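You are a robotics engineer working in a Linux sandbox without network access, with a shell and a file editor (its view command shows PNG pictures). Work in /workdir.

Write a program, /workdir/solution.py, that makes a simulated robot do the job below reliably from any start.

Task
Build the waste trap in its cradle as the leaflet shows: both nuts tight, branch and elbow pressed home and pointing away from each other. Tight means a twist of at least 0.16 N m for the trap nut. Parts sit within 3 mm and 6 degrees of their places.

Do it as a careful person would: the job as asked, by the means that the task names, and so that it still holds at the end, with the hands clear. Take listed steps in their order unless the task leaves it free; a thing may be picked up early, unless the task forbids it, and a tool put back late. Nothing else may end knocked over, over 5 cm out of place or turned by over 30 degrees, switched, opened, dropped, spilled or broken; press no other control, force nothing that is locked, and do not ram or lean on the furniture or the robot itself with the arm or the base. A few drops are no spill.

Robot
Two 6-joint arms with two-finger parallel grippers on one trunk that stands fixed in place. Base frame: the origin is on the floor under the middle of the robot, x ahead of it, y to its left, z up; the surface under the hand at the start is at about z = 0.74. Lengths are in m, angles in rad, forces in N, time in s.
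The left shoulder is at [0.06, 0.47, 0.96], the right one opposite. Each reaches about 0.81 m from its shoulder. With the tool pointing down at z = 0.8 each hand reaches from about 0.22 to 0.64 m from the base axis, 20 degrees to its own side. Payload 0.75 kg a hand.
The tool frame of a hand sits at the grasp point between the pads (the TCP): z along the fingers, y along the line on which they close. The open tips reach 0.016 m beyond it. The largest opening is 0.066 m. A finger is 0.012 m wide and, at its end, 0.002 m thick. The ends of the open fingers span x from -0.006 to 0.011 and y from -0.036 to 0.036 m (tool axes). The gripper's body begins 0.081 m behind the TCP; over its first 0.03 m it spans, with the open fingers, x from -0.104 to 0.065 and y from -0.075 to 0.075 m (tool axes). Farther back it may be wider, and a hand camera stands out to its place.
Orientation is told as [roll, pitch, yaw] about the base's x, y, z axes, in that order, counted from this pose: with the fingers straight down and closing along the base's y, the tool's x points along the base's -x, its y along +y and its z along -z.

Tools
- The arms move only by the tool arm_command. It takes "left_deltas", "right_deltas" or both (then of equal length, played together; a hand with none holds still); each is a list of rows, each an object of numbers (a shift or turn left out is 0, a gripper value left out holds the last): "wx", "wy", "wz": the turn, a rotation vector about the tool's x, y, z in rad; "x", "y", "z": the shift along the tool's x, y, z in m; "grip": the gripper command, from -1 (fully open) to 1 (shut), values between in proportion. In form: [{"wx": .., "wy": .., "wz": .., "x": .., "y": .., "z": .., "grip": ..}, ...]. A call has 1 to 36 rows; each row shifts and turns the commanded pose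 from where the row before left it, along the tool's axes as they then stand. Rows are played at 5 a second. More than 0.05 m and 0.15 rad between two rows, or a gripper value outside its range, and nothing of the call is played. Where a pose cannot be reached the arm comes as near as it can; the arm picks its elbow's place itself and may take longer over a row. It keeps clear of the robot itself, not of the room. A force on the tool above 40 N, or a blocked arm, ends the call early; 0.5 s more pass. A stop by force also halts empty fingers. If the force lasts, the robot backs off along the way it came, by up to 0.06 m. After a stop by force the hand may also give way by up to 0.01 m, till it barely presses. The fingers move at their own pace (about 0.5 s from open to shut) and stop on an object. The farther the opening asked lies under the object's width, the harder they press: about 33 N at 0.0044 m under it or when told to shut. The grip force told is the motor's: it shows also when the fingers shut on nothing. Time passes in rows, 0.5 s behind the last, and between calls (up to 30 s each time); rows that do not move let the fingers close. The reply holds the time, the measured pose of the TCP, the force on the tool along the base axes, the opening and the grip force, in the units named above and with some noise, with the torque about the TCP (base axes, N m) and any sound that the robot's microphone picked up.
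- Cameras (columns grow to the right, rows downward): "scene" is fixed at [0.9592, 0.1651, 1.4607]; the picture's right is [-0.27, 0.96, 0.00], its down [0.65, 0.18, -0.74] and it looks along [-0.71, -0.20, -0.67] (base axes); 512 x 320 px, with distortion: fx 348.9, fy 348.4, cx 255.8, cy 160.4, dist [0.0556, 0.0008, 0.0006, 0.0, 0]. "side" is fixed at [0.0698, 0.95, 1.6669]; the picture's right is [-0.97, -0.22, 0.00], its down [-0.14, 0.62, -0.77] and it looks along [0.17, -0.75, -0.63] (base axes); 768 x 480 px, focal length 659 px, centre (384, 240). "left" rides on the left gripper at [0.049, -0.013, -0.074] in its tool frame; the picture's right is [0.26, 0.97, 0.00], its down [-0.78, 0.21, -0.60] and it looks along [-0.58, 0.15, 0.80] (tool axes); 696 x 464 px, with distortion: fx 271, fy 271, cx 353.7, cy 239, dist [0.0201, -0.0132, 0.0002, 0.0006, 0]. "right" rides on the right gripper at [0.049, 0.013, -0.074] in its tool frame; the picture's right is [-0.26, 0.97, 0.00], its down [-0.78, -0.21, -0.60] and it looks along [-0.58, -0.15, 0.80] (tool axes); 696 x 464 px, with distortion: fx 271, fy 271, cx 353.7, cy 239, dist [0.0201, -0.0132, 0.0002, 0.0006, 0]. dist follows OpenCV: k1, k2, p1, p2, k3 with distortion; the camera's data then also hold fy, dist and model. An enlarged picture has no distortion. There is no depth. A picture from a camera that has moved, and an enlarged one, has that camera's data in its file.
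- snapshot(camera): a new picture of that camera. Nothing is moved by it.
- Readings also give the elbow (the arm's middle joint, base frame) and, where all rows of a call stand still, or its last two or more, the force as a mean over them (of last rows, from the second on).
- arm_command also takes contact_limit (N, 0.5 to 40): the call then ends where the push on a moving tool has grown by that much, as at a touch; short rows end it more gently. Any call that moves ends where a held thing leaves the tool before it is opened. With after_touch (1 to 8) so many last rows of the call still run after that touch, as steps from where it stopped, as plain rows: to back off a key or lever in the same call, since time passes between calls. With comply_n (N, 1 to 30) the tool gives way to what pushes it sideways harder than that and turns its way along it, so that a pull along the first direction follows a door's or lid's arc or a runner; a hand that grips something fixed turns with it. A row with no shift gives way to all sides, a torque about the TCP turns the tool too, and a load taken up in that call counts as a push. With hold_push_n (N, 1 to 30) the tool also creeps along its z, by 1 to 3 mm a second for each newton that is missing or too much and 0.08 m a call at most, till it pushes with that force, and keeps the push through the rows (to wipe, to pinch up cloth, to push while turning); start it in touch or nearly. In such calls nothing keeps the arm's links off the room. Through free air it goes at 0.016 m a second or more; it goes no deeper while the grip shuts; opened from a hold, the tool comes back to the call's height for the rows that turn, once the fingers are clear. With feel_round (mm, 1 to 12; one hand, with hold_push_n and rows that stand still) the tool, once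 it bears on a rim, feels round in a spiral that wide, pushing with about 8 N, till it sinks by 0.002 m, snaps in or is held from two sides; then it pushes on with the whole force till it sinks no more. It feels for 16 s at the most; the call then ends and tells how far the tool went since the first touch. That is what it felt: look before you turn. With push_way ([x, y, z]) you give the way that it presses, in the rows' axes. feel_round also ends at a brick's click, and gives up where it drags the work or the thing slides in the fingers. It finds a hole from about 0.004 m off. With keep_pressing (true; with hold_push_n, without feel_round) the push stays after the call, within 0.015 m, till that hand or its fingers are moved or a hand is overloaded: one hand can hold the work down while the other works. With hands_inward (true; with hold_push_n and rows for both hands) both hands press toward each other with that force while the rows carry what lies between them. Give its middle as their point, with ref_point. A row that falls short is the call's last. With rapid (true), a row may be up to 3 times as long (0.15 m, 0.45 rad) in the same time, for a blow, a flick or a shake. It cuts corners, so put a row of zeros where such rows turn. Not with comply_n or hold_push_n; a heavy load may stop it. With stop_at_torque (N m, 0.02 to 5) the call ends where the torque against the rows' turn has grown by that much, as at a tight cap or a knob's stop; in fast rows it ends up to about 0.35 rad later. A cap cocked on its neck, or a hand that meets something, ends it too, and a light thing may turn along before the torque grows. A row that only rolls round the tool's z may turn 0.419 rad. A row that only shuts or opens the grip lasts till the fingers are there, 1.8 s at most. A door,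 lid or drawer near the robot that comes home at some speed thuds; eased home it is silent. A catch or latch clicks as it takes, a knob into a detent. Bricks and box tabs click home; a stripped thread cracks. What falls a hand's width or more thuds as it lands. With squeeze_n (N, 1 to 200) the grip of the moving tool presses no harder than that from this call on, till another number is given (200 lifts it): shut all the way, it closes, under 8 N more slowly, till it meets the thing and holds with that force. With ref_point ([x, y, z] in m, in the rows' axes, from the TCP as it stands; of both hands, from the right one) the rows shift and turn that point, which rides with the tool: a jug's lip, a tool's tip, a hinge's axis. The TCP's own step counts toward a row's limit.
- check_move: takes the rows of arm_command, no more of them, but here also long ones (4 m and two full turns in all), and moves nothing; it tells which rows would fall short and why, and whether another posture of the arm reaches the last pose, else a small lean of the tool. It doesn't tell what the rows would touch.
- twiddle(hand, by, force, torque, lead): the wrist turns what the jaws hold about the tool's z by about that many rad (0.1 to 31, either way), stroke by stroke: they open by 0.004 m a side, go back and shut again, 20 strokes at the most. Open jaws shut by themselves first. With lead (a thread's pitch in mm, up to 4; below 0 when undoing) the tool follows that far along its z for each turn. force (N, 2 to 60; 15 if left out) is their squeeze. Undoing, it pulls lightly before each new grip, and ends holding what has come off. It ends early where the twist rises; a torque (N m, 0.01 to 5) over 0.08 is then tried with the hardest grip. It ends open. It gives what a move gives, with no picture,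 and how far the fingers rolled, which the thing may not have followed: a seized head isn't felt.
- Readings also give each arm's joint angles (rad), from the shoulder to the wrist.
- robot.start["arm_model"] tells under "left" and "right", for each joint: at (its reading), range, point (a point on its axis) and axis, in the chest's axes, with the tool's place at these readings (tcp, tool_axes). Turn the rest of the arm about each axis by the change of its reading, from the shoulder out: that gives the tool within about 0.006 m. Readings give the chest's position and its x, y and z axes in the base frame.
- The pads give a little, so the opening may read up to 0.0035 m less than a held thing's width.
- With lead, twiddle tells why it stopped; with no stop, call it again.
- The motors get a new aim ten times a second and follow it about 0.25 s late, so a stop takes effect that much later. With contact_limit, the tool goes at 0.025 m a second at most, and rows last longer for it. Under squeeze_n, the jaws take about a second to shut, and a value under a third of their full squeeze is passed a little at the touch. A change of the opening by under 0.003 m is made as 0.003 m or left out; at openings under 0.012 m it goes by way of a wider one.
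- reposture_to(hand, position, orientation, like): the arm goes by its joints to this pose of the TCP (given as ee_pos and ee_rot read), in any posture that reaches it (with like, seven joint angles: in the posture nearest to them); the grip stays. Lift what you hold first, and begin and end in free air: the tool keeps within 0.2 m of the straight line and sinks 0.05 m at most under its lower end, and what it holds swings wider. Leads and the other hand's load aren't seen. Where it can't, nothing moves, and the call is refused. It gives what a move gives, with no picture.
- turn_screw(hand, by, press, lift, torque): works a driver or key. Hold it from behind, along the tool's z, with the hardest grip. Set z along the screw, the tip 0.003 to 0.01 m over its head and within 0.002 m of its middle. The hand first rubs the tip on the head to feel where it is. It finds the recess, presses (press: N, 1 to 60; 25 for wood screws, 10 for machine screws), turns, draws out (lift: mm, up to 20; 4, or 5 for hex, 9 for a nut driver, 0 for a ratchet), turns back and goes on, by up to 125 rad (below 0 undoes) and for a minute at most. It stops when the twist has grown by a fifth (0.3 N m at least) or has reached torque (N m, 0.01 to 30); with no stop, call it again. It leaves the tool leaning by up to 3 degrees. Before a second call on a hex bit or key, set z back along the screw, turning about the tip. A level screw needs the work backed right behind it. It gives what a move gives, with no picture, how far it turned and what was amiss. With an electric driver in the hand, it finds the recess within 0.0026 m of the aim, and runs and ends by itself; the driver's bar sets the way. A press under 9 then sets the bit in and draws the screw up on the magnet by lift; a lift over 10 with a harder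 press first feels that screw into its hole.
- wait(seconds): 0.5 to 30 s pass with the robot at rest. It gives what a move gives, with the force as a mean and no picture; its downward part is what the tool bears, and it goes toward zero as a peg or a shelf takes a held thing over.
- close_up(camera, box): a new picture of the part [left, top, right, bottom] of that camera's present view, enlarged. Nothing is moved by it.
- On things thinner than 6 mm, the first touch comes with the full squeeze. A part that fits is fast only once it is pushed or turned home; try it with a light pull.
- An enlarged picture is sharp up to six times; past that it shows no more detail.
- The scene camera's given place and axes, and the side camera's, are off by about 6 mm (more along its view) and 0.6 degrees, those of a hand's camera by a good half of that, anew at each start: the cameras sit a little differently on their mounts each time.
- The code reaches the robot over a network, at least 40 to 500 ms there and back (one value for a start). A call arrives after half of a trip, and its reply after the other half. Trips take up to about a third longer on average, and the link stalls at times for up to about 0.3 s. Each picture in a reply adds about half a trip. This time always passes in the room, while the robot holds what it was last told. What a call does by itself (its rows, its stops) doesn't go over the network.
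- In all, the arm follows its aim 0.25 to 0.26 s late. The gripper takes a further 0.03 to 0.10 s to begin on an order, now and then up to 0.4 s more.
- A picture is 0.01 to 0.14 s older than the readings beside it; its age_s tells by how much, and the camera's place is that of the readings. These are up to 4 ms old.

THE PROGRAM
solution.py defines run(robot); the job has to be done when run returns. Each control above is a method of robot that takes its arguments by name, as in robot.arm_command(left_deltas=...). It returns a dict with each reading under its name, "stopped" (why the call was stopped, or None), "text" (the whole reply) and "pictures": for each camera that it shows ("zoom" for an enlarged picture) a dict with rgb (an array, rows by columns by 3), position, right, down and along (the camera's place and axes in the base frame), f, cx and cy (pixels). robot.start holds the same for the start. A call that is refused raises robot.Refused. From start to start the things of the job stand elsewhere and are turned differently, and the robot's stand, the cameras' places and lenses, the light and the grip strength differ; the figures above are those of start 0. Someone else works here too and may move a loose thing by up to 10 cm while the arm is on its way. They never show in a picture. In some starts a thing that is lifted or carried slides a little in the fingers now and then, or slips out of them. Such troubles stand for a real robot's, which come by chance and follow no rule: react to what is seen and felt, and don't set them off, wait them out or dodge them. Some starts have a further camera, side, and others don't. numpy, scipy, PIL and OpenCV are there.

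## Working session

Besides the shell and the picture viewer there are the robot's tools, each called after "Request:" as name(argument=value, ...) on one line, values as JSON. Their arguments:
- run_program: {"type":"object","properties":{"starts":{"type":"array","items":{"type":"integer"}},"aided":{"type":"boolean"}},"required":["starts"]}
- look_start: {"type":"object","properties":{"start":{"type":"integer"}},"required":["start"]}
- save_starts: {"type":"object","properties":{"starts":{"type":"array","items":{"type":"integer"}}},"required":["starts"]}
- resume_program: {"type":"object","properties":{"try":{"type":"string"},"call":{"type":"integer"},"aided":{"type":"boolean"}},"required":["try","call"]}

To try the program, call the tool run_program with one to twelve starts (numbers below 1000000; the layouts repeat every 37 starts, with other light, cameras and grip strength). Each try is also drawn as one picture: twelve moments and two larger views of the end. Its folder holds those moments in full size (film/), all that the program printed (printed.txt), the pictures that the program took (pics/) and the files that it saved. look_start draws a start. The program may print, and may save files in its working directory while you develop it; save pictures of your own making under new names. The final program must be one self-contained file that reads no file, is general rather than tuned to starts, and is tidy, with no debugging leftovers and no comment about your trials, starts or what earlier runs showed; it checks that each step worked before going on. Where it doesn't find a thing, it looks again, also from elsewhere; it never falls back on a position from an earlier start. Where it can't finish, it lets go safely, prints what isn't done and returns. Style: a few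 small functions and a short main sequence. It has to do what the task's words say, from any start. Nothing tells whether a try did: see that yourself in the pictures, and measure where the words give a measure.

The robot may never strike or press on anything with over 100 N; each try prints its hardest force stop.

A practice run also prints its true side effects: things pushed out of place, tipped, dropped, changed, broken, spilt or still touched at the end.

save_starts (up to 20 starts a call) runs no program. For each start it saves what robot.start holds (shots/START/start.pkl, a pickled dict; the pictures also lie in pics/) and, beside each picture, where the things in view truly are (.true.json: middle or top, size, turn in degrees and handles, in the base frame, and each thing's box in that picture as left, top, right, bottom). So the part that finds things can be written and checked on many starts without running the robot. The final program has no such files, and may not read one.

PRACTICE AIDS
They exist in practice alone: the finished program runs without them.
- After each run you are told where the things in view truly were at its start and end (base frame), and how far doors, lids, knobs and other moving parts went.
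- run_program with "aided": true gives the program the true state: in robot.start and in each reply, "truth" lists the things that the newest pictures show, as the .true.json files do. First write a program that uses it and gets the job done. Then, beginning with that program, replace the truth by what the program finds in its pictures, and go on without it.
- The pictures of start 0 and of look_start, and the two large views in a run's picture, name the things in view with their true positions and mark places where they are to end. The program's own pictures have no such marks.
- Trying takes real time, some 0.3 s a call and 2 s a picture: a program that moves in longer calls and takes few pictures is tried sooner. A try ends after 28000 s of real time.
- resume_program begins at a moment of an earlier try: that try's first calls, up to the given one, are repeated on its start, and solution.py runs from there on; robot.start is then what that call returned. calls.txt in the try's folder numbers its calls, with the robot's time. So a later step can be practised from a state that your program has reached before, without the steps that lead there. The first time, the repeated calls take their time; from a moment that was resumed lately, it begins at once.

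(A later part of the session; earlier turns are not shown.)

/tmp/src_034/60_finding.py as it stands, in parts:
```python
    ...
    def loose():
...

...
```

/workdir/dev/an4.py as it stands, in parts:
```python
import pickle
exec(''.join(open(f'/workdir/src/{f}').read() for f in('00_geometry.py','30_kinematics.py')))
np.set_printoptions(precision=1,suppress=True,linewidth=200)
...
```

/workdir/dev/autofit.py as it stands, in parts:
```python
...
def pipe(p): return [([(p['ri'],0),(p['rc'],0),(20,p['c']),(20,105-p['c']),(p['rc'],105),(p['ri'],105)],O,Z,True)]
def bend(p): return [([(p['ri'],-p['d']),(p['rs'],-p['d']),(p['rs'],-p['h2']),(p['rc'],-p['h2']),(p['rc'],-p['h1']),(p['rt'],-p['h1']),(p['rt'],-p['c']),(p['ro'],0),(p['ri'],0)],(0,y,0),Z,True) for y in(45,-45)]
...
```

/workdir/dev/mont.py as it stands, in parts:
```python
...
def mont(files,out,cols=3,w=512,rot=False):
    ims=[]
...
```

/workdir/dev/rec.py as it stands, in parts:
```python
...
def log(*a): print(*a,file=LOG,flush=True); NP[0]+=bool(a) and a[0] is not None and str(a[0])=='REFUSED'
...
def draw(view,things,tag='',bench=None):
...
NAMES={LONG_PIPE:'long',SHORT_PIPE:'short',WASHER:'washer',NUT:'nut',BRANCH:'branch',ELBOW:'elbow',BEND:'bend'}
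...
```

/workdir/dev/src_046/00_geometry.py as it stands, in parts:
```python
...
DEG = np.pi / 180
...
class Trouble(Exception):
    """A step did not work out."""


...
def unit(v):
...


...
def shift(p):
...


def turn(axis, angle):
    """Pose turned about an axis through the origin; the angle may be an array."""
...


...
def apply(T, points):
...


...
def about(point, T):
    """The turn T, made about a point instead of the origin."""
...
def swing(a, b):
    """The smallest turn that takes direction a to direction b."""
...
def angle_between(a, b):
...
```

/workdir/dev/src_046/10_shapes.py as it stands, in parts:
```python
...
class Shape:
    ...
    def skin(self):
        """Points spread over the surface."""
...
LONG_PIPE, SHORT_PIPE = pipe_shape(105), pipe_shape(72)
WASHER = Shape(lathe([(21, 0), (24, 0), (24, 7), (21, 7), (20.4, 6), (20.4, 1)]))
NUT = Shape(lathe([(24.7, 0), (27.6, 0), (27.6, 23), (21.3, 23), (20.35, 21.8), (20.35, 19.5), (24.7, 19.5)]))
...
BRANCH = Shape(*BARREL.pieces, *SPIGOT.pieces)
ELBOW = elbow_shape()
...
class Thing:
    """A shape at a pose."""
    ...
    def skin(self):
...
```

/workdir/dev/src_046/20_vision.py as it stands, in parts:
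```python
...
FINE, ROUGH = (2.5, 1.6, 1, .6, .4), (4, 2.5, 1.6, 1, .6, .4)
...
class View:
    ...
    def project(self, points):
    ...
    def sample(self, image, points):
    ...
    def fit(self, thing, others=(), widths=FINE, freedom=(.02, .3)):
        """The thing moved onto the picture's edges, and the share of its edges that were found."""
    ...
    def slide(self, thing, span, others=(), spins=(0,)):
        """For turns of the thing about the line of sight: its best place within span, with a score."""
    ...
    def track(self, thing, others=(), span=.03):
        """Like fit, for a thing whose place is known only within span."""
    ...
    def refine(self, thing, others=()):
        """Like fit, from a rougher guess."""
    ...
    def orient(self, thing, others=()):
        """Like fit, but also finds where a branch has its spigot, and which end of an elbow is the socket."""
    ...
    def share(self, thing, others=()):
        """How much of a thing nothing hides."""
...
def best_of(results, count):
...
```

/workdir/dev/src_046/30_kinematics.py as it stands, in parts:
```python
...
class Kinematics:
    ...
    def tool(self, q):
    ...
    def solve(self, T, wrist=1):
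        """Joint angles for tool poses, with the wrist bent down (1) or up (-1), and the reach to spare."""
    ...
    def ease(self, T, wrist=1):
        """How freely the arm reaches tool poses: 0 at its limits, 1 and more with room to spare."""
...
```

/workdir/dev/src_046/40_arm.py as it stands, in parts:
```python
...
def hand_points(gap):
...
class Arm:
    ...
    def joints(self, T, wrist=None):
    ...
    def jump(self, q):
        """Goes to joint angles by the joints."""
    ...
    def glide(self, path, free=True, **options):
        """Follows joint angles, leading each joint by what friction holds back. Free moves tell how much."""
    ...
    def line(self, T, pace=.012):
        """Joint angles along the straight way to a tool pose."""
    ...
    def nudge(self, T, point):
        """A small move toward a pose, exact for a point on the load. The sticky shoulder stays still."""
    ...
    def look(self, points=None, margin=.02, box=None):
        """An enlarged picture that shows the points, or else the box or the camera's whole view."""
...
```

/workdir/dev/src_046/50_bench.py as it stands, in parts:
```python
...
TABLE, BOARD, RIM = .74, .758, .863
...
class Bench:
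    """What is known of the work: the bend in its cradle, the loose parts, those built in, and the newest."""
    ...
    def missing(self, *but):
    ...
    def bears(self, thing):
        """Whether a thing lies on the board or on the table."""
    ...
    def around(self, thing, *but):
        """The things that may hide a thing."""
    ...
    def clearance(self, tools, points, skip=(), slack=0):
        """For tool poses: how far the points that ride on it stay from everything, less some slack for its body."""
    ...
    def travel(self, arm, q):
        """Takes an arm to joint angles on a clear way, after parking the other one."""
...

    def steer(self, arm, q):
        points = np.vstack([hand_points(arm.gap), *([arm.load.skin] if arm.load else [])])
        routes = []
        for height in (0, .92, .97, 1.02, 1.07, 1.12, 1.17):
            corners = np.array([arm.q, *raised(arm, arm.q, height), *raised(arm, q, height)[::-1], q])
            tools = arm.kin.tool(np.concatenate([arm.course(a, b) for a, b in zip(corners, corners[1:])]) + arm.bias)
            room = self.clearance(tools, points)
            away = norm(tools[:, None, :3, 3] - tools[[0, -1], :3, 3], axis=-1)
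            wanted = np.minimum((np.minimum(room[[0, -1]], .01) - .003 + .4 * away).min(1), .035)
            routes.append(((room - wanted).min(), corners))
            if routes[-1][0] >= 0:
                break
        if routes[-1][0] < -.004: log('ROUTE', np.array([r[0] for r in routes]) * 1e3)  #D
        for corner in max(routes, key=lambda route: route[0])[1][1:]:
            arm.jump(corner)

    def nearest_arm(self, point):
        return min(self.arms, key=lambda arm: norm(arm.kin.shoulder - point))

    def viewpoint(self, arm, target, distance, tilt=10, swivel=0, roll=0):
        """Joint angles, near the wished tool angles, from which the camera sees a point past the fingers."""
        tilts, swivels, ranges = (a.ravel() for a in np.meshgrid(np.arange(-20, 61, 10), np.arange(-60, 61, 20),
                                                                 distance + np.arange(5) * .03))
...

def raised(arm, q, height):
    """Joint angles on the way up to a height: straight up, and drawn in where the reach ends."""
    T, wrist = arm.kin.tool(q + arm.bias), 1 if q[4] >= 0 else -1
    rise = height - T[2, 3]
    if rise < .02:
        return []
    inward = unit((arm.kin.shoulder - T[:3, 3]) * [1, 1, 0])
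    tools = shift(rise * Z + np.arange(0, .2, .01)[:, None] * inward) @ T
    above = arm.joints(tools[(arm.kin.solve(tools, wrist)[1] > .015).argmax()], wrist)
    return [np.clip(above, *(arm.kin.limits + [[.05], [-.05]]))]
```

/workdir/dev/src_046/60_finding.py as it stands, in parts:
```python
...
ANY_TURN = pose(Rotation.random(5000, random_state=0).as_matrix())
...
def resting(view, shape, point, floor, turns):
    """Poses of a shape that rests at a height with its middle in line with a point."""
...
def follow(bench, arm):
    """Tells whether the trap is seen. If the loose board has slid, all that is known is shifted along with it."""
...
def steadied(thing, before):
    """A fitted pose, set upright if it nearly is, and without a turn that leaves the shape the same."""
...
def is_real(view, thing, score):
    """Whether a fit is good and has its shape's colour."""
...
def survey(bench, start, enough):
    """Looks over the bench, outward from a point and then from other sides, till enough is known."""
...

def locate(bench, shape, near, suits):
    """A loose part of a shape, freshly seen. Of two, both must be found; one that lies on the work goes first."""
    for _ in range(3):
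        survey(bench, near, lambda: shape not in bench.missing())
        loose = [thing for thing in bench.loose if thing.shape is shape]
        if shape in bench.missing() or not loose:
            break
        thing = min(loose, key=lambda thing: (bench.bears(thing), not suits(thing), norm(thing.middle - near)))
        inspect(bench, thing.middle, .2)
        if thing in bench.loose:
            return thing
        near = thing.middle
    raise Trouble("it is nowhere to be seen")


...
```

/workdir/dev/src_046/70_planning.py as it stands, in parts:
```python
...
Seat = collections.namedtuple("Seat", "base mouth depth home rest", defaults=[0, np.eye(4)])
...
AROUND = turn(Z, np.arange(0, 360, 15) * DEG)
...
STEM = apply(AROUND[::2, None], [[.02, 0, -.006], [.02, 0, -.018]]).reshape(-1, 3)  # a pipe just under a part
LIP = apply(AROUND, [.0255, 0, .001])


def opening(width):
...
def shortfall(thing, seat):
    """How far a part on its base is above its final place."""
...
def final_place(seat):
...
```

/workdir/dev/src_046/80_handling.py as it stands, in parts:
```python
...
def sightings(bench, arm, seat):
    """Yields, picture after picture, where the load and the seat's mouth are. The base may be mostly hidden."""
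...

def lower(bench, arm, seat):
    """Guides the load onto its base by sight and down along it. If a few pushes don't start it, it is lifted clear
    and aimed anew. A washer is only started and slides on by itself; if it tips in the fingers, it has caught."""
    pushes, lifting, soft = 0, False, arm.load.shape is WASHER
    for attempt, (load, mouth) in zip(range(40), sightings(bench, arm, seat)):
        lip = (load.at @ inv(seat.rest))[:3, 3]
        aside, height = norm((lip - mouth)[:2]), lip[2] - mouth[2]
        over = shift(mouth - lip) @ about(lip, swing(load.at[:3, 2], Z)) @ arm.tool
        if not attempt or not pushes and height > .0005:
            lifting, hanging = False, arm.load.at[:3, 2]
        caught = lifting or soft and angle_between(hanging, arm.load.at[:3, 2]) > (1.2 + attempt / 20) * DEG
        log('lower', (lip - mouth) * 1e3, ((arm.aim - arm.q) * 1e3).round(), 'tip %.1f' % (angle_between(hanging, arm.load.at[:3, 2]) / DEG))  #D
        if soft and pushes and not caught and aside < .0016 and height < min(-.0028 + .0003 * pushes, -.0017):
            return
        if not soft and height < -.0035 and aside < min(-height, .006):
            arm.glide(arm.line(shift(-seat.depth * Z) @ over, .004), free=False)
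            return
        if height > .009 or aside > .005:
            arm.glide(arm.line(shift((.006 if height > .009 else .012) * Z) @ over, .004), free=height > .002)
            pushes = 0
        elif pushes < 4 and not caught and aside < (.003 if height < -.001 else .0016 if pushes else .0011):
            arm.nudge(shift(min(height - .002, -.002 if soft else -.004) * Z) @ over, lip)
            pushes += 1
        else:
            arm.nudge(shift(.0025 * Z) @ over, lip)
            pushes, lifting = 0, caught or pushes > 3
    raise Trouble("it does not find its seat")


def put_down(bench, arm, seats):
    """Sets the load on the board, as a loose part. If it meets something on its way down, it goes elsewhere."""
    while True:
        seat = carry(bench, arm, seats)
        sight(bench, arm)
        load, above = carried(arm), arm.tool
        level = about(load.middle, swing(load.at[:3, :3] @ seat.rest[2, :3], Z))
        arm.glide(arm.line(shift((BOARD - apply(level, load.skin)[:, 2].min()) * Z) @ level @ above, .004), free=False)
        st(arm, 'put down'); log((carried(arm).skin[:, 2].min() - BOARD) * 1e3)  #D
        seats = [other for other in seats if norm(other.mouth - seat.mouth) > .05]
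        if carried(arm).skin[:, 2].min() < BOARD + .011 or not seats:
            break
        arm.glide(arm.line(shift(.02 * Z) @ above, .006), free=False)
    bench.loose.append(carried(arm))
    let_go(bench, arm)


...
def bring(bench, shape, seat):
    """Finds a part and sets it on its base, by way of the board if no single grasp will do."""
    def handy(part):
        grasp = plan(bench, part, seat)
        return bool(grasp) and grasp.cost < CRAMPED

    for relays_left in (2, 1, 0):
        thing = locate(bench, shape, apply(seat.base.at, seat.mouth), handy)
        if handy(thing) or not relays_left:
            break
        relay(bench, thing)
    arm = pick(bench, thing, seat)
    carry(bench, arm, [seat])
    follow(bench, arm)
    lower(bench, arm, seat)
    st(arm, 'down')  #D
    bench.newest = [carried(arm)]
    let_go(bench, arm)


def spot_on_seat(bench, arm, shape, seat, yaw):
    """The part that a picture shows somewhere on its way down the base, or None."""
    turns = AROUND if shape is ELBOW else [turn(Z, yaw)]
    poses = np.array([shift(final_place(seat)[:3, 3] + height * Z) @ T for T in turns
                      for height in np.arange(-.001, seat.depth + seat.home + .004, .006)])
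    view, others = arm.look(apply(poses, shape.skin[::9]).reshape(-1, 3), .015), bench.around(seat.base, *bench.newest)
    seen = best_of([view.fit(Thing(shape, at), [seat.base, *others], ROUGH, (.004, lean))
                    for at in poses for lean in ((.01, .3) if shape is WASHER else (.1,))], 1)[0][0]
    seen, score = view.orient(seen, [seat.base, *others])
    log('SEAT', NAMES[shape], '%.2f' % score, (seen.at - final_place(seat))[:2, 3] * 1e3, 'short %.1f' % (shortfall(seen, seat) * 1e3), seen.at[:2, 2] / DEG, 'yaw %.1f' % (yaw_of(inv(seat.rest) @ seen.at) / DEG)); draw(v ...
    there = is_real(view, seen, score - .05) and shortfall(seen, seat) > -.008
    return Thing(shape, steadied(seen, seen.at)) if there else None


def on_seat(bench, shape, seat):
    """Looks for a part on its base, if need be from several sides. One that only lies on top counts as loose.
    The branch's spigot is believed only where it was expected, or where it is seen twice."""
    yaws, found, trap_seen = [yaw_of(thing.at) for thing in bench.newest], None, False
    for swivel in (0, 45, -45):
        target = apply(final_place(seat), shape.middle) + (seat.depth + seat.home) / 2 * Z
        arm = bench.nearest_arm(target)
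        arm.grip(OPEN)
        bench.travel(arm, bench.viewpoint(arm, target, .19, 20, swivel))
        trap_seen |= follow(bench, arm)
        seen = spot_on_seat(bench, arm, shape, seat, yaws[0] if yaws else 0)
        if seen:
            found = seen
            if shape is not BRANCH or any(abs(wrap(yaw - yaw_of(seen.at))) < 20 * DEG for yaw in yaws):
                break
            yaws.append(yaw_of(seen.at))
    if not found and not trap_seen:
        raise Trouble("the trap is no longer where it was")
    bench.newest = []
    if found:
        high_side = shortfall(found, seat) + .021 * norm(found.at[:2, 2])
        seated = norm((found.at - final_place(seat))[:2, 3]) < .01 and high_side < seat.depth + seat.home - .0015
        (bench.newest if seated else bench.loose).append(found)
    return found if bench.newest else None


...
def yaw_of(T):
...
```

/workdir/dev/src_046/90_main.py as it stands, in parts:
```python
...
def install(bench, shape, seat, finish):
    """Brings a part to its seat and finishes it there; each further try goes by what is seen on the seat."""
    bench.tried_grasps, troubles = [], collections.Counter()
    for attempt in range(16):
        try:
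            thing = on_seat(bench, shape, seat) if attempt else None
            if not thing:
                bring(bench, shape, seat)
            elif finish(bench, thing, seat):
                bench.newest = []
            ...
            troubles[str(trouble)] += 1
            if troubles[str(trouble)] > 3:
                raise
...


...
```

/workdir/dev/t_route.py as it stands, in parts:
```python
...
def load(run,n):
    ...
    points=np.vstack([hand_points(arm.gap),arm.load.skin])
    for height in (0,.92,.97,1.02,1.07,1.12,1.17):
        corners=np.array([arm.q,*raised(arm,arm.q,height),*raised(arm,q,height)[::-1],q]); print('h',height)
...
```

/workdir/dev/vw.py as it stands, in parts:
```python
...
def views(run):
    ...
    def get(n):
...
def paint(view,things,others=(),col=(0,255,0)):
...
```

```bash
cd /workdir; grep "^SEAT washer" runs/04[156]_*/log.txt runs/044_*/log.txt | awk '$3>0.2' | sed 's/  */ /g' | awk '{for(i=1;i<=NF;i++) if($i=="short"&&$(i+1)>3) print}' | cut -c1-120; cat > dev/t_perch.py <<'E'
import sys,time; sys.path.insert(0,'/workdir/dev')
from t_route import *
b=load('046_start133',206); V=views('046_start133'); pipe=b.built[1]; seat=Seat(pipe,.072*Z,.042); ims=[]
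for n in (255,259,263):
    view,_,_=V(n); others=[pipe,*b.around(pipe)]; t=time.time()
    mouth=apply(pipe.at,seat.mouth)
    for tilt,aside,h in ((25,.004,-.002),(30,.004,0)):
        poses=shift(mouth)@AROUND[::2]@shift([aside,0,h])@turn(Y,tilt*DEG)
        res=best_of([view.fit(Thing(WASHER,at),others,ROUGH,(.004,.3)) for at in poses],3)
        print(n,tilt,['%.2f'%s for _,s in res],(res[0][0].middle-mouth)*1e3,res[0][0].at[:3,2],'share %.2f'%view.share(res[0][0],others),'%.1fs'%(time.time()-t))
    seen,s=view.orient(res[0][0],others); print('   ->',s,(seen.middle-mouth)*1e3,angle_between(seen.at[:3,2],Z)/DEG)
    print('   down share',view.share(Thing(WASHER,final_place(seat)),others), view.share(V(n)[1][0],others))
    ims.append(paint(view,[seen],others))
mont(ims,'/tmp/a.png',3,460)
E
python3 dev/t_perch.py
```

```text
runs/041_start1/log.txt:SEAT washer 0.54 [ 3.44 -0.11] short 65.0 [-10.97 30.86] yaw 5.3
runs/041_start10/log.txt:SEAT washer 0.90 [-0.84 0.4 ] short 53.2 [-4.88 -3.75] yaw 0.5
runs/041_start15/log.txt:SEAT washer 0.86 [-0.69 -0. ] short 66.1 [-8.05 -2.49] yaw 0.2
runs/041_start7/log.txt:SEAT washer 0.89 [0.87 1.16] short 34.7 [-10.65 -5.5 ] yaw -0.7
runs/041_start7/log.txt:SEAT washer 0.83 [-1.15 -0.4 ] short 8.2 [-6.29 -3.44] yaw -0.4
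runs/045_start87/log.txt:SEAT washer 0.96 [ 0.11 -0.87] short 33.8 [5.17 4.17] yaw 13.9
runs/045_start91/log.txt:SEAT washer 0.86 [1.33 2.96] short 30.9 [-4.62 -5.13] yaw -104.3
runs/045_start93/log.txt:SEAT washer 0.89 [2.41 0.49] short 33.6 [-11.28 -3.05] yaw -1.4
runs/045_start96/log.txt:SEAT washer 0.83 [1.15 0.69] short 66.6 [-6.52 -6.35] yaw -102.5
runs/046_start127/log.txt:SEAT washer 0.89 [2.21 1.68] short 30.0 [-6.54 -5.95] yaw 59.8
runs/046_start129/log.txt:SEAT washer 0.81 [ 1.03 -0.36] short 64.6 [-9.44 -5.31] yaw -5.5
runs/046_start129/log.txt:SEAT washer 0.92 [0.87 0.25] short 36.1 [ 8.63 -8.07] yaw 15.7
runs/046_start129/log.txt:SEAT washer 0.87 [ 2.76 -1.38] short 35.8 [ 8.53 -7.46] yaw 18.5
runs/046_start133/log.txt:SEAT washer 0.34 [2.28 1.79] short 34.7 [-7.71 21.81] yaw 6.6
runs/046_start133/log.txt:SEAT washer 0.27 [0.42 0.93] short 30.4 [-11.73 18.52] yaw 8.1
runs/046_start139/log.txt:SEAT washer 0.91 [1.77 0.27] short 30.8 [-12.39 -2.07] yaw 1.1
runs/046_start142/log.txt:SEAT washer 0.84 [ 0.66 -1.17] short 66.6 [8.4 1.78] yaw -4.4
runs/046_start142/log.txt:SEAT washer 0.90 [0.22 0.09] short 32.6 [-8.42 -0.66] yaw 1.1
runs/046_start143/log.txt:SEAT washer 0.89 [-1.65 2.3 ] short 30.4 [ 6.6 -5.82] yaw 63.6
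runs/044_start43/log.txt:SEAT washer 0.92 [0.61 0.08] short 34.4 [13.24 3.02] yaw 44.2
runs/044_start45/log.txt:SEAT washer 0.93 [ 0.91 -0.81] short 17.9 [-6.26 -3.41] yaw 27.4
runs/044_start49/log.txt:SEAT washer 0.85 [2.49 0.19] short 65.6 [9.36 9.25] yaw -0.8
runs/044_start49/log.txt:SEAT washer 0.92 [ 1.72 -0.15] short 63.6 [8.38 8.53] yaw -1.7
runs/044_start60/log.txt:SEAT washer 0.79 [1.5 1.67] short 64.8 [-2.86 5.85] yaw -179.2
runs/044_start67/log.txt:SEAT washer 0.88 [-0.19 0.86] short 34.2 [-8.8 -4.81] yaw -120.9
255 25 ['0.84', '0.83', '0.80'] [-1.75  4.2  -3.39] [-0.21  0.47  0.86] share 0.73 1.0s
255 30 ['0.83', '0.82', '0.82'] [-1.8   4.15 -3.3 ] [-0.21  0.47  0.86] share 0.73 1.9s
   -> 0.830120555203518 [-1.68  4.28 -3.5 ] 31.055398165056975
   down share 0.35331230283911674 0.6602564102564102
259 25 ['0.38', '0.38', '0.37'] [-2.42  1.93  3.24] [-0.22  0.34  0.92] share 0.84 0.7s
259 30 ['0.38', '0.37', '0.30'] [-2.36  1.7   3.46] [-0.22  0.34  0.91] share 0.83 1.3s
   -> 0.4015711805197783 [-2.32  1.41  3.75] 24.339849558697857
   down share 0.35443037974683544 0.4805194805194805
263 25 ['0.88', '0.87', '0.60'] [-2.74  3.84 -3.58] [-0.2   0.47  0.86] share 0.81 0.7s
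263 30 ['0.88', '0.87', '0.61'] [-2.79  3.84 -3.52] [-0.2   0.47  0.86] share 0.81 1.3s
   -> 0.8618635590145288 [-2.7   3.84 -3.71] 30.774948195440388
   down share 0.35646687697160884 0.1523809523809524
```

View /tmp/a.png

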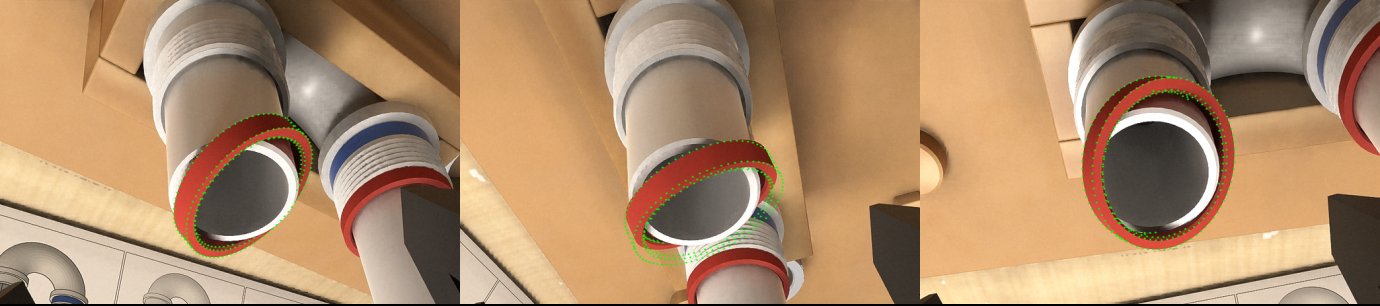

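```bash
cd /workdir; cat > dev/ed.py <<'E'
def sub(f,a,b):
    f='/workdir/src/'+f; s=open(f).read(); assert s.count(a)==1,(f,a,s.count(a)); open(f,'w').write(s.replace(a,b))
def between(f,a,b,new):
    "replaces from the start of a up to (not including) b"
    f='/workdir/src/'+f; s=open(f).read(); assert s.count(a)==1,(f,a,s.count(a)); i=s.index(a); j=s.index(b,i) if b else len(s); open(f,'w').write(s[:i]+new+s[j:])
E
python3 - <<'E'
import sys; sys.path.insert(0,'dev')
from ed import *
between('50_bench.py','    def steer(self, arm, q):','    def nearest_arm','''    def steer(self, arm, q):
        """Takes an arm to joint angles by the lowest route that is clear, or else by the least tight one."""
        points = np.vstack([hand_points(arm.gap), *([arm.load.skin] if arm.load else [])])
        ends = arm.kin.tool(np.array([arm.q, q]) + arm.bias)
        snug = np.minimum(self.clearance(ends, points), .01) - .003

        def tightness(corners):
            tools = arm.kin.tool(np.vstack([corners[0], *map(arm.course, corners, corners[1:])]) + arm.bias)
            wanted = np.minimum((snug + .4 * norm(tools[:, None, :3, 3] - ends[:, :3, 3], axis=-1)).min(1), .035)
            room = self.clearance(tools, points)
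            return (((wanted - room).clip(0) / (room.clip(0) + .003)) ** 2).sum()

        def route(height):
            return (first_good(ways_up(arm, arm.q, height), tightness, 1)
                    + first_good((way[::-1] for way in ways_up(arm, q, height)), tightness, 1))

        best = first_good(map(route, (0, .92, .97, 1.02, 1.07, 1.12, 1.17)), tightness, .02)
        if tightness(best) > .5: log('ROUTE %.1f' % tightness(best), (arm.kin.tool(np.array(best) + arm.bias)[:, :3, 3] * 1e3).round().tolist())  #D
        for corner in best[1:]:
            arm.jump(corner)

''')
between('50_bench.py','def raised(arm, q, height):',None,'''def first_good(options, fault, bearable):
    """The first option whose fault is bearable, or else the one with the least."""
    rated = []
    for option in options:
        rated.append((option, -fault(option)))
        if -rated[-1][1] <= bearable:
            break
    return best_of(rated, 1)[0][0]


def ways_up(arm, q, height):
    """Series of joint angles that lead up to a height: at once, or after a step back, up or aside."""
    T, wrist = arm.kin.tool(q + arm.bias), 1 if q[4] >= 0 else -1
    if height - T[2, 3] < .02:
        yield [q]
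        return
    yield [q, raised(arm, T, wrist, height)]
    for step in (-.05 * T[:3, 2], .05 * Z, .07 * Y + .02 * Z, -.07 * Y + .02 * Z):
        if arm.kin.ease(shift(step) @ T, wrist) > .1:
            yield [q, arm.joints(shift(step) @ T, wrist), raised(arm, shift(step) @ T, wrist, height)]


def raised(arm, T, wrist, height):
    """Joint angles for a tool pose that is taken up to a height, and drawn in where the reach ends."""
    inward = unit((arm.kin.shoulder - T[:3, 3]) * [1, 1, 0])
    tools = shift(max(height - T[2, 3], 0) * Z + np.arange(0, .2, .01)[:, None] * inward) @ T
    above = arm.joints(tools[(arm.kin.solve(tools, wrist)[1] > .015).argmax()], wrist)
    return np.clip(above, *(arm.kin.limits + [[.05], [-.05]]))
''')
sub('80_handling.py','''    follow(bench, arm)
    lower(bench, arm, seat)
''','''    if not follow(bench, arm):
        raise Trouble("the trap is not to be seen under it")
    lower(bench, arm, seat)
''')
between('80_handling.py','def lower(bench, arm, seat):','def put_down','''def lower(bench, arm, seat):
    """Guides the load onto its base by sight and down along it. If it tips in the fingers, or a few pushes don't
    start it, it is lifted clear and aimed anew. A washer is only started and slides on by itself."""
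    pushes, lifting, soft = 0, False, arm.load.shape is WASHER
    for attempt, (load, mouth) in zip(range(40), sightings(bench, arm, seat)):
        lip, axis = (load.at @ inv(seat.rest))[:3, 3], load.at[:3, 2]
        aside, height, leeway = norm((lip - mouth)[:2]), lip[2] - mouth[2], attempt / 20 * DEG
        over = shift(mouth - lip) @ about(lip, swing(axis, Z)) @ arm.tool
        clear = not attempt or not pushes and height > .0005
        if clear:
            lifting, hanging = False, arm.load.at[:3, 2]
        caught = lifting or angle_between(hanging, arm.load.at[:3, 2]) > (1.2 if soft else 2) * DEG + leeway
        log('lower', (lip - mouth) * 1e3, ((arm.aim - arm.q) * 1e3).round(), 'tip %.1f' % (angle_between(hanging, arm.load.at[:3, 2]) / DEG))  #D
        if soft and pushes and not caught and aside < .0016 and height < min(-.0028 + .0003 * pushes, -.0017):
            return
        if not soft and height < -.0035 and aside < min(-height, .006):
            arm.glide(arm.line(shift(-seat.depth * Z) @ over, .004), free=False)
            return
        if height > .003 and (arm.kin.tool(arm.q) - arm.kin.tool(arm.aim))[2, 3] > .016:
            raise Trouble("something is in its way")
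        if height > .009 or aside > .005 or clear and angle_between(axis, Z) > 1.6 * DEG + leeway:
            rise = .012 if aside > .005 and height <= .009 else .006
            arm.glide(arm.line(shift(rise * Z) @ over, .004), free=height > .009)
            pushes = 0
        elif pushes < 4 and not caught and aside < (.003 if height < -.001 else .0016 if pushes else .0011):
            arm.nudge(shift(min(height - .002, -.002 if soft else -.004) * Z) @ over, lip)
            pushes += 1
        else:
            arm.nudge(shift(.0025 * Z) @ over, lip)
            pushes, lifting = 0, caught or pushes > 3
    raise Trouble("it does not find its seat")


''')
between('80_handling.py','def spot_on_seat','def on_seat','''def spot_on_seat(bench, arm, shape, seat, yaw):
    """The part that a picture shows somewhere on its way down the base, or None."""
    def rated(thing, score):
        return thing, score * min(view.share(thing, others) / .3, 1)

    poses = [shift(final_place(seat)[:3, 3] + height * Z) @ T for T in (AROUND if shape is ELBOW else [turn(Z, yaw)])
             for height in np.arange(-.001, seat.depth + seat.home + .004, .006)]
    if shape is WASHER:
        poses += list(shift(apply(seat.base.at, seat.mouth)) @ AROUND[::2] @ COCKED)
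    view = arm.look(apply(np.array(poses), shape.skin[::9]).reshape(-1, 3), .015)
    others = [seat.base, *bench.around(seat.base, *bench.newest)]
    seen = best_of([rated(*view.fit(Thing(shape, at), others, ROUGH, (.004, lean)))
                    for at in poses for lean in ((.01, .3) if shape is WASHER else (.1,))], 1)[0][0]
    seen, score = rated(*view.orient(seen, others))
    log('SEAT', NAMES[shape], '%.2f' % score, (seen.at - final_place(seat))[:2, 3] * 1e3, 'short %.1f' % (shortfall(seen, seat) * 1e3), seen.at[:2, 2] / DEG, 'yaw %.1f' % (yaw_of(inv(seat.rest) @ seen.at) / DEG), 'share %.2f' % view.share(seen, others)); draw(view, [seen], 'seat', bench)  #D
    there = is_real(view, seen, score - .05) and shortfall(seen, seat) > -.008
    return Thing(shape, steadied(seen, seen.at)) if there else None


''')
sub('70_planning.py','''LIP = apply(AROUND, [.0255, 0, .001])
''','''LIP = apply(AROUND, [.0255, 0, .001])
COCKED = shift([.003, 0, -.006]) @ turn(Y, 30 * DEG)  # a washer that hangs on a pipe's end by one side
''')
E
grep -h "^SEAT" runs/04[456]_*/log.txt | awk '{print $2, ($3>0.62?"hi":($3>0.5?"mid":($3>0.3?"low":"none")))}' | sort | uniq -c
cat >> dev/t_route.py <<'E'
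    b.arms[1].jump=lambda c: print('jump',c,arm.kin.tool(c+arm.bias)[:3,3]); t=time.time(); b.steer(arm,q); print(time.time()-t)
E
python3 - <<'E'
s=open('/workdir/dev/t_route.py').read()
i=s.index("    for height in"); j=s.index("    b.arms[1].jump")
open('/workdir/dev/t_route.py','w').write(s[:i]+s[j:])
E
python3 dev/t_route.py
```

```text
     97 branch hi
      2 branch mid
     12 branch none
     80 elbow hi
     14 elbow low
      3 elbow mid
     19 elbow none
     34 long hi
      1 long low
      3 long none
     66 nut hi
     11 nut low
     34 short hi
      3 short low
     12 short none
     82 washer hi
      1 washer low
      1 washer mid
     46 washer none
[ 0.71 -0.31  0.48  0.19  1.24  0.64] [ 0.4  -0.65  1.43  1.57  1.83  2.57] [[-3.05 -3.19 -0.16 -3.05 -1.83 -3.05]
 [ 3.05 -0.15  2.91  3.05  2.2   3.06]]
ROUTE 321.0 [[509.0, -24.0, 821.0], [508.0, -40.0, 869.0], [400.0, -144.0, 1170.0], [388.0, -123.0, 1170.0], [388.0, -123.0, 978.0]]
jump [ 0.69 -0.43  0.54  0.19  1.3   0.63] [ 0.51 -0.04  0.87]
jump [ 0.66 -1.01  0.54  0.19  1.87  0.75] [ 0.4  -0.14  1.17]
jump [ 0.4  -0.98  1.26  1.66  1.77  3.01] [ 0.39 -0.12  1.17]
jump [ 0.4  -0.65  1.43  1.57  1.83  2.57] [ 0.39 -0.12  0.98]
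2.6601548194885254
```

```bash
cd /workdir; cat >> dev/t_route.py <<'E'
    for h in (1.02,1.12):
      for way in ways_up(arm,arm.q,h):
        tools=arm.kin.tool(np.vstack([way[0],*map(arm.course,way,way[1:])])+arm.bias)
        print(h,(arm.kin.tool(np.array(way)+arm.bias)[:,:3,3]*1e3).round().tolist()); print('  hand',(b.clearance(tools,hand_points(arm.gap))*1e3).round().astype(int).tolist()); print('  load',(b.clearance(tools,arm.load.skin)*1e3).round().astype(int).tolist())
    print(tool, arm.kin.solve(tool)[1])
E
python3 dev/t_route.py | tail -36; python3 dev/mont.py /tmp/m.png 3 460 runs/046_start143/v656*.jpg runs/046_start143/v663*.jpg runs/046_start143/v666*.jpg
```

```text
[ 0.71 -0.31  0.48  0.19  1.24  0.64] [ 0.4  -0.65  1.43  1.57  1.83  2.57] [[-3.05 -3.19 -0.16 -3.05 -1.83 -3.05]
 [ 3.05 -0.15  2.91  3.05  2.2   3.06]]
ROUTE 321.0 [[509.0, -24.0, 821.0], [508.0, -40.0, 869.0], [400.0, -144.0, 1170.0], [388.0, -123.0, 1170.0], [388.0, -123.0, 978.0]]
jump [ 0.69 -0.43  0.54  0.19  1.3   0.63] [ 0.51 -0.04  0.87]
jump [ 0.66 -1.01  0.54  0.19  1.87  0.75] [ 0.4  -0.14  1.17]
jump [ 0.4  -0.98  1.26  1.66  1.77  3.01] [ 0.39 -0.12  1.17]
jump [ 0.4  -0.65  1.43  1.57  1.83  2.57] [ 0.39 -0.12  0.98]
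2.6430513858795166
1.02 [[509.0, -24.0, 821.0], [467.0, -67.0, 1020.0]]
  hand [12, 11, 8, 6, 8, 10, 11, 13, 14, 11, 14, 26, 39, 43, 45, 46, 46, 52]
  load [-2, -2, -5, -9, -5, 0, 1, -1, 4, 3, -2, -2, -2, -2, -4, -3, -2, 11]
1.02 [[509.0, -24.0, 821.0], [508.0, -40.0, 869.0], [472.0, -75.0, 1020.0]]
  hand [12, 11, 8, 8, 9, 15, 16, 20, 19, 17, 18, 26, 24, 25, 30, 41, 50, 51, 53, 54, 59]
  load [-2, -2, -4, -5, -4, 1, 9, 11, 11, 8, 5, 4, 9, 6, 2, 2, 3, 2, -1, 4, 16]
1.02 [[509.0, -24.0, 821.0], [509.0, -24.0, 871.0], [467.0, -67.0, 1020.0]]
  hand [12, 11, 11, 11, 11, 12, 16, 14, 16, 16, 15, 13, 13, 13, 11, 11, 17, 29, 39, 43, 45, 47, 47, 47, 52]
  load [-2, -2, -4, -4, -3, -2, 4, 12, 13, 13, 9, 5, 4, 4, 6, 1, -2, -2, -2, -2, -4, -4, -4, 1, 11]
1.02 [[509.0, -24.0, 821.0], [509.0, -94.0, 841.0], [501.0, -101.0, 1020.0]]
  hand [12, 11, 9, 9, 9, 9, 10, 10, 11, 12, 11, 12, 13, 14, 17, 16, 17, 15, 15, 16, 19, 22, 27, 32, 38, 49, 61, 81, 91, 98, 104, 110, 116, 123, 129, 136, 142, 149]
  load [-2, -2, -4, -5, -5, -4, -3, -3, -2, -2, -1, -1, -1, -1, -1, -1, 1, 1, 0, 1, 5, 9, 13, 18, 21, 23, 25, 28, 31, 34, 37, 40, 41, 41, 39, 39, 41, 45]
1.12 [[509.0, -24.0, 821.0], [424.0, -109.0, 1120.0]]
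  hand [12, 11, 8, 6, 11, 10, 13, 14, 11, 14, 25, 39, 43, 46, 45, 47, 55, 194, 205, 217, 228, 240, 252, 264]
  load [-2, -2, -6, -8, -4, 2, -1, 1, 3, -2, -2, -2, -2, -4, -4, 2, 17, 31, 45, 60, 269, 280, 292, 304]
1.12 [[509.0, -24.0, 821.0], [508.0, -40.0, 869.0], [436.0, -110.0, 1120.0]]
  hand [12, 11, 8, 8, 9, 15, 16, 20, 19, 18, 16, 26, 25, 25, 30, 41, 50, 52, 53, 54, 173, 184, 195, 206, 218, 229, 241, 253]
  load [-2, -2, -4, -5, -4, 1, 9, 11, 11, 8, 4, 2, 7, 5, 1, 2, 2, 1, -1, 4, 18, 33, 46, 62, 259, 270, 281, 293]
1.12 [[509.0, -24.0, 821.0], [509.0, -24.0, 871.0], [424.0, -109.0, 1120.0]]
  hand [12, 11, 11, 11, 11, 12, 16, 14, 16, 16, 14, 13, 13, 12, 11, 18, 31, 42, 45, 47, 48, 48, 54, 189, 200, 210, 221, 231, 242, 253, 264]
  load [-2, -2, -4, -4, -3, -2, 4, 12, 13, 13, 8, 4, 3, 7, 4, -2, -2, -2, -3, -4, -4, 2, 14, 27, 41, 52, 261, 272, 282, 293, 304]
1.12 [[509.0, -24.0, 821.0], [509.0, -94.0, 841.0], [455.0, -139.0, 1120.0]]
  hand [12, 11, 9, 9, 9, 9, 10, 10, 11, 12, 11, 12, 13, 14, 17, 16, 17, 15, 15, 13, 15, 18, 24, 36, 48, 59, 77, 84, 92, 116, 123, 130, 138, 146, 154, 163, 171, 180, 189, 198, 207, 217, 226, 236]
  load [-2, -2, -4, -5, -5, -4, -3, -3, -2, -2, -1, -1, -1, -1, -1, -1, 1, 1, 0, -1, 1, 2, 9, 13, 14, 17, 20, 22, 25, 29, 36, 43, 42, 43, 45, 51, 214, 222, 231, 239, 248, 257, 266, 276]
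[[-1.   -0.04  0.01  0.51]
 [-0.03  0.95  0.32 -0.02]
 [-0.03  0.32 -0.95  0.82]
 [ 0.    0.    0.    1.  ]] 0.01666303650899903
```

View /tmp/m.png

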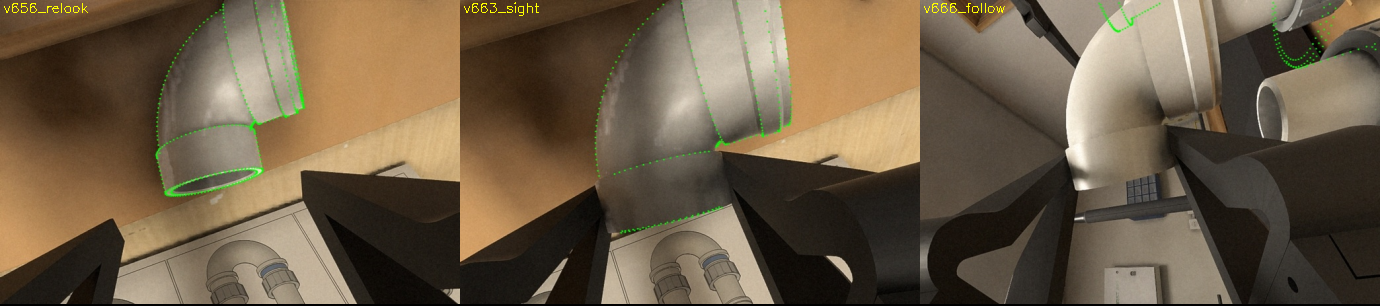

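```bash
cd /workdir; python3 - <<'E'
import sys; sys.path.insert(0,'dev')
from ed import *
sub('50_bench.py',"    for step in (-.05 * T[:3, 2], .05 * Z, .07 * Y + .02 * Z, -.07 * Y + .02 * Z):\n",
"    for step in (-.05 * T[:3, 2], *([0, y, .05] for y in (0, .05, -.05, .11, -.11))):\n")
E
python3 dev/t_route.py | cut -c1-200 | head -9;  python3 dev/t_route.py | cut -c1-200 | tail -11 | head -7
```

```text
[ 0.71 -0.31  0.48  0.19  1.24  0.64] [ 0.4  -0.65  1.43  1.57  1.83  2.57] [[-3.05 -3.19 -0.16 -3.05 -1.83 -3.05]
 [ 3.05 -0.15  2.91  3.05  2.2   3.06]]
ROUTE 45.9 [[509.0, -24.0, 821.0], [509.0, -74.0, 871.0], [472.0, -107.0, 1070.0], [388.0, -123.0, 1070.0], [388.0, -123.0, 978.0]]
jump [ 0.64 -0.54  0.75  0.21  1.22  0.56] [ 0.51 -0.07  0.87]
jump [ 0.64 -0.77  0.5   0.19  1.69  0.68] [ 0.47 -0.11  1.07]
jump [ 0.4  -0.84  1.4   1.61  1.81  2.79] [ 0.39 -0.12  1.07]
jump [ 0.4  -0.65  1.43  1.57  1.83  2.57] [ 0.39 -0.12  0.98]
2.8757128715515137
1.02 [[509.0, -24.0, 821.0], [467.0, -67.0, 1020.0]]
  load [-2, -2, -4, -4, -3, -2, 4, 12, 13, 13, 8, 4, 3, 7, 4, -2, -2, -2, -3, -4, -4, 2, 14, 27, 41, 52, 261, 272, 282, 293, 304]
1.12 [[509.0, -24.0, 821.0], [509.0, -74.0, 871.0], [449.0, -127.0, 1120.0]]
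  hand [12, 11, 8, 8, 9, 10, 10, 12, 16, 18, 18, 19, 22, 26, 24, 26, 30, 35, 48, 52, 58, 60, 104, 124, 132, 140, 148, 157, 166, 174, 184, 193, 202, 212, 222, 232, 242]
  load [-2, -2, -4, -6, -5, -4, -3, -2, 1, 4, 8, 11, 15, 20, 17, 17, 20, 20, 19, 22, 25, 24, 24, 25, 27, 26, 26, 29, 36, 46, 56, 234, 244, 253, 262, 272, 281]
1.12 [[509.0, -24.0, 821.0], [509.0, -134.0, 871.0], [469.0, -164.0, 1120.0]]
  hand [12, 11, 9, 10, 10, 11, 12, 14, 14, 15, 18, 21, 21, 22, 23, 23, 25, 29, 33, 38, 41, 45, 43, 48, 53, 67, 73, 75, 80, 95, 101, 106, 112, 118, 124, 131, 138, 145, 152, 159, 166, 174, 182, 190, 198
  load [-2, -2, -4, -4, -4, -2, -1, 0, 0, 1, 2, 3, 4, 6, 7, 9, 11, 13, 14, 14, 13, 13, 13, 10, 10, 10, 12, 15, 17, 20, 24, 30, 37, 46, 169, 175, 181, 188, 195, 202, 209, 216, 224, 232, 239, 247, 255, 
```

```bash
cd /workdir; cat > dev/t_gut.py <<'E'
import sys,time; sys.path.insert(0,'/workdir/dev')
from vw import *
ims=[]
for run,P,lo,hi in (('046_start143',[.527,-.06,.764],720,930),('045_start96',[.556,-.086,.765],765,900)):
    V=views(run); k=0
    for n,r in V.recs.items():
        if lo<n<hi and r['tag']=='wide':
            v,things,_=V(n); u=v.project(np.array(P))
            if (u>30).all() and (u<np.array(v.free.shape[::-1])-30).all() and v.sample(v.free,np.array(P)) and k<6:
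                im=v.rgb[...,::-1].copy(); im[v.pale]=im[v.pale]*.6+[100,0,100]; cv2.circle(im,tuple(np.int32(u)),5,(0,255,0),-1); cv2.putText(im,str(n),(10,30),0,1,(0,255,255),2); ims.append(im); k+=1
mont(ims,'/tmp/a.png',4,350)
E
python3 dev/t_gut.py; python3 - <<'E'
import json,glob,numpy as np
for n in range(37):
    T={}
    for f in glob.glob(f'/workdir/shots/{n}/pics/*.true.json'):
        for t in json.load(open(f))['things']: T[t['name']]=t
    if 'leaflet' in T:
        print(n,np.round(np.subtract(T['leaflet']['centre'],T['trap bend']['centre']),3),T['leaflet'].get('turn'),T['leaflet'].get('size'),end=' | ')
E
```

```text
0 [ 0.286 -0.085  0.062] None [0.42, 0.193, 0.265] | 1 [0.293 0.031 0.062] None [0.42, 0.193, 0.265] | 2 [0.271 0.039 0.062] None [0.42, 0.193, 0.265] | 4 [ 0.282 -0.043  0.062] None [0.42, 0.193, 0.265] | 7 [ 0.289 -0.034  0.062] None [0.42, 0.193, 0.265] | 8 [0.263 0.012 0.062] None [0.42, 0.193, 0.265] | 11 [0.288 0.08  0.062] None [0.42, 0.193, 0.265] | 14 [0.27  0.105 0.062] None [0.42, 0.193, 0.265] | 16 [ 0.276 -0.031  0.062] None [0.42, 0.193, 0.265] | 18 [0.286 0.05  0.062] None [0.42, 0.193, 0.265] | 19 [0.286 0.047 0.062] None [0.42, 0.193, 0.265] | 20 [0.295 0.038 0.062] None [0.42, 0.193, 0.265] | 21 [ 0.279 -0.051  0.062] None [0.42, 0.193, 0.265] | 22 [0.275 0.01  0.062] None [0.42, 0.193, 0.265] | 29 [ 0.265 -0.018  0.062] None [0.42, 0.193, 0.265] | 30 [0.288 0.031 0.062] None [0.42, 0.193, 0.265] | 32 [ 0.262 -0.024  0.062] None [0.42, 0.193, 0.265] | 34 [0.263 0.009 0.062] None [0.42, 0.193, 0.265] | 35 [0.257 0.049 0.062] None [0.42, 0.193, 0.265] | 
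```

View /tmp/a.png

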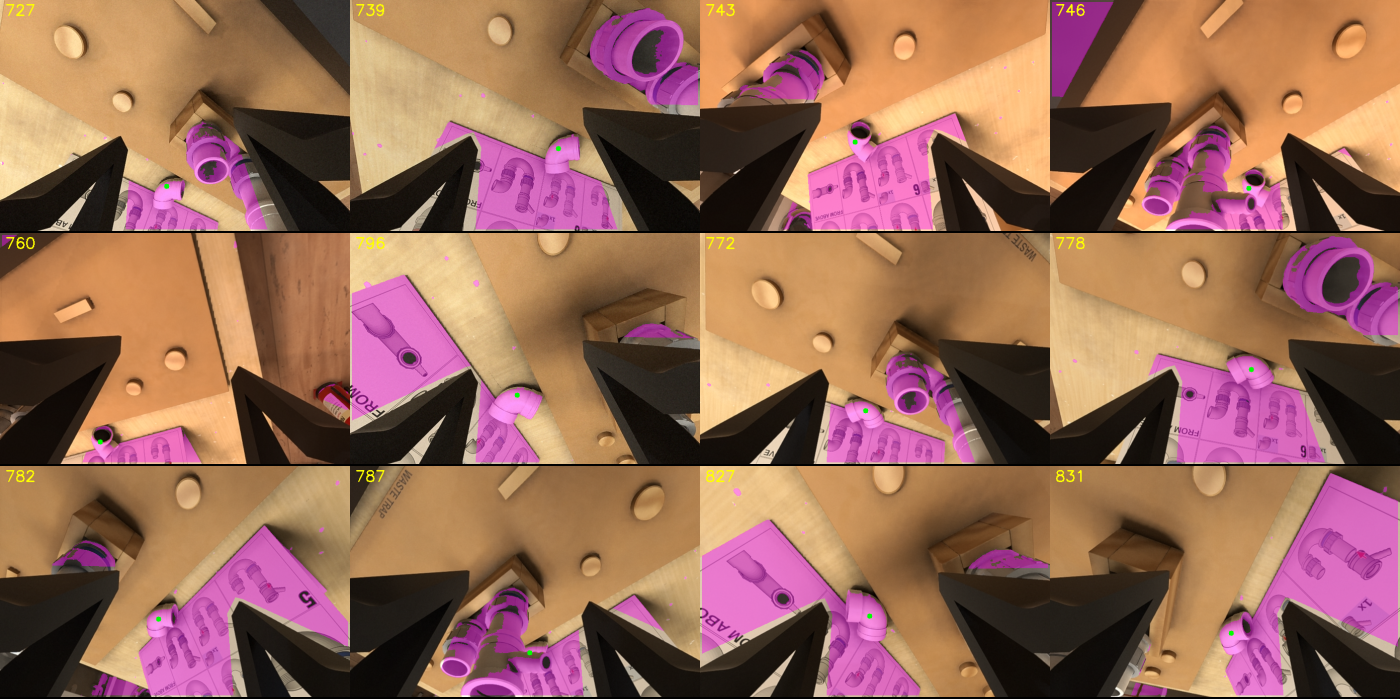

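```bash
cd /workdir; python3 - <<'E'
import sys; sys.path.insert(0,'dev')
from ed import *
sub('60_finding.py','''def locate(bench, shape, near, suits):''','''def by_edges(bench, view, shape, spot):
    """The part that a picture's edges alone show on the table near a spot, or None."""
    known = bench.things()
    guesses = [result for at in resting(view, shape, spot, TABLE, ANY_TURN[:100])
               for result in view.slide(Thing(shape, at), .07, known, np.arange(0, 360, 15) * DEG)]
    results = [view.refine(guess, known) for guess, _ in best_of(guesses, 30)]
    for thing, _ in best_of([result for result in results if view.share(result[0], known) > .8], 3):
        thing, score = view.orient(view.track(thing, known)[0], known)
        log('comb', '%.2f' % score, thing.middle * 1e3, view.share(thing, known), bench.bears(thing)); draw(view, [thing], 'comb')  #D
        if score > .62 and view.share(thing, known) > .8 and bench.bears(thing):
            return thing
    return None


def comb(bench, shape):
    """Seeks a part along the foot of the leaflet, where its colour does not set it off."""
    for swivel, across in itertools.product((0, 40), (0, -.11, .11, -.22, .22)):
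        spot = apply(bench.bend.at, [.16, across, TABLE + .024 - RIM])
        arm = bench.nearest_arm(spot)
        bench.travel(arm, bench.viewpoint(arm, spot, .22, 0, swivel))
        thing = by_edges(bench, arm.look(spot + .08 * np.r_[np.eye(3), -np.eye(3)]), shape, spot)
        if thing:
            bench.loose.append(thing)
            return


def locate(bench, shape, near, suits):''')
sub('60_finding.py','''        survey(bench, near, lambda: shape not in bench.missing())
''','''        survey(bench, near, lambda: shape not in bench.missing())
        if shape in bench.missing():
            comb(bench, shape)
''')
sub('60_finding.py','raise Trouble("it is nowhere to be seen")','raise Trouble("it is nowhere to be seen", tries=2)')
sub('00_geometry.py','''    """A step did not work out."""
''','''    """A step did not work out. It is given up once the same has happened so many times."""

    def __init__(self, reason, tries=4):
        super().__init__(reason)
        self.tries = tries
''')
sub('90_main.py','if troubles[str(trouble)] > 3:','if troubles[str(trouble)] >= trouble.tries:')
E
cat > dev/t_gut2.py <<'E'
import sys,time; sys.path.insert(0,'/workdir/dev')
from vw import *
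for run,P,ns in (('046_start143',[.527,-.06,.764],(727,739,743,796)),('045_start96',[.556,-.086,.765],(772,778,782,827,831))):
    V=views(run)
    for n in ns:
        v,things,_=V(n); b=Bench.__new__(Bench); b.bend=things[0]; b.built=things[1:]; b.loose=[]; b.newest=[]; t=time.time()
        th=by_edges(b,v,ELBOW,np.array(P)+[-.01,.035,0]); print('==',n,th and (th.middle-P)*1e3,'%.0fs'%(time.time()-t))
    v,things,_=V(ns[1]); print('phantoms')
    for sh in (NUT,BRANCH,SHORT_PIPE): print(NAMES[sh],by_edges(b,v,sh,np.array(P)+[0,-.06,0]))
E
python3 dev/t_gut2.py
```

```text
== 727 None 12s
comb 0.51 [501.81 -71.65 816.06] 1.0 True
comb 0.52 [536.06 -52.16 756.48] 1.0 False
comb 0.41 [512.63 -50.91 772.05] 0.9520383693045563 True
== 739 None 18s
comb 0.54 [551.58 -63.27 678.49] 1.0 False
comb 0.53 [484.    -7.1  826.37] 1.0 False
comb 0.53 [528.21 -43.42 772.79] 1.0 True
== 743 None 20s
comb 0.63 [534.93 -51.12 767.3 ] 1.0 True
== 796 [7.93 8.88 3.3 ] 17s
phantoms
comb 0.62 [586.76 -88.82 739.94] 1.0 False
comb 0.56 [ 498.58 -134.15  840.14] 1.0 False
comb 0.55 [ 508.66 -128.    823.99] 1.0 False
nut None
comb 0.40 [ 515.54 -103.66  776.77] 1.0 True
comb 0.41 [ 515.65 -102.16  776.53] 1.0 True
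comb 0.39 [ 554.64 -140.39  828.3 ] 1.0 False
branch None
comb 0.64 [ 580.38 -143.48  794.9 ] 1.0 True
short <vw.Thing object at 0x7fbdc950ed50>
== 772 None 12s
comb 0.71 [554.54 -88.28 764.24] 1.0 True
== 778 [-1.46 -2.28 -0.76] 16s
comb 0.48 [542.42 -50.47 806.15] 1.0 True
comb 0.48 [542.42 -50.48 806.13] 1.0 True
comb 0.49 [542.43 -50.48 806.13] 1.0 True
== 782 None 19s
comb 0.72 [554.77 -90.76 765.55] 1.0 True
== 827 [-1.23 -4.76  0.55] 17s
comb 0.49 [567.43   3.78 715.66] 1.0 False
comb 0.50 [567.49   3.62 715.51] 1.0 False
comb 0.42 [546.96 -41.15 805.81] 1.0 True
== 831 None 19s
phantoms
comb 0.67 [ 515.39 -192.38  909.94] 0.7840909090909091 False
comb 0.65 [ 515.99 -193.22  909.1 ] 0.7613636363636364 False
comb 0.66 [ 515.57 -193.58  909.93] 0.7869318181818182 False
nut None
comb 0.48 [ 604.22 -167.19  781.89] 0.9180672268907563 True
comb 0.48 [ 605.95 -168.96  778.79] 0.90020366598778 True
comb 0.47 [ 605.73 -167.71  779.03] 0.9092702169625246 True
branch None
comb 0.68 [ 565.56 -192.4   837.65] 0.7917981072555205 False
comb 0.56 [ 602.  -130.3  790.9] 1.0 True
comb 0.56 [ 601.94 -130.33  790.99] 1.0 True
short None
```

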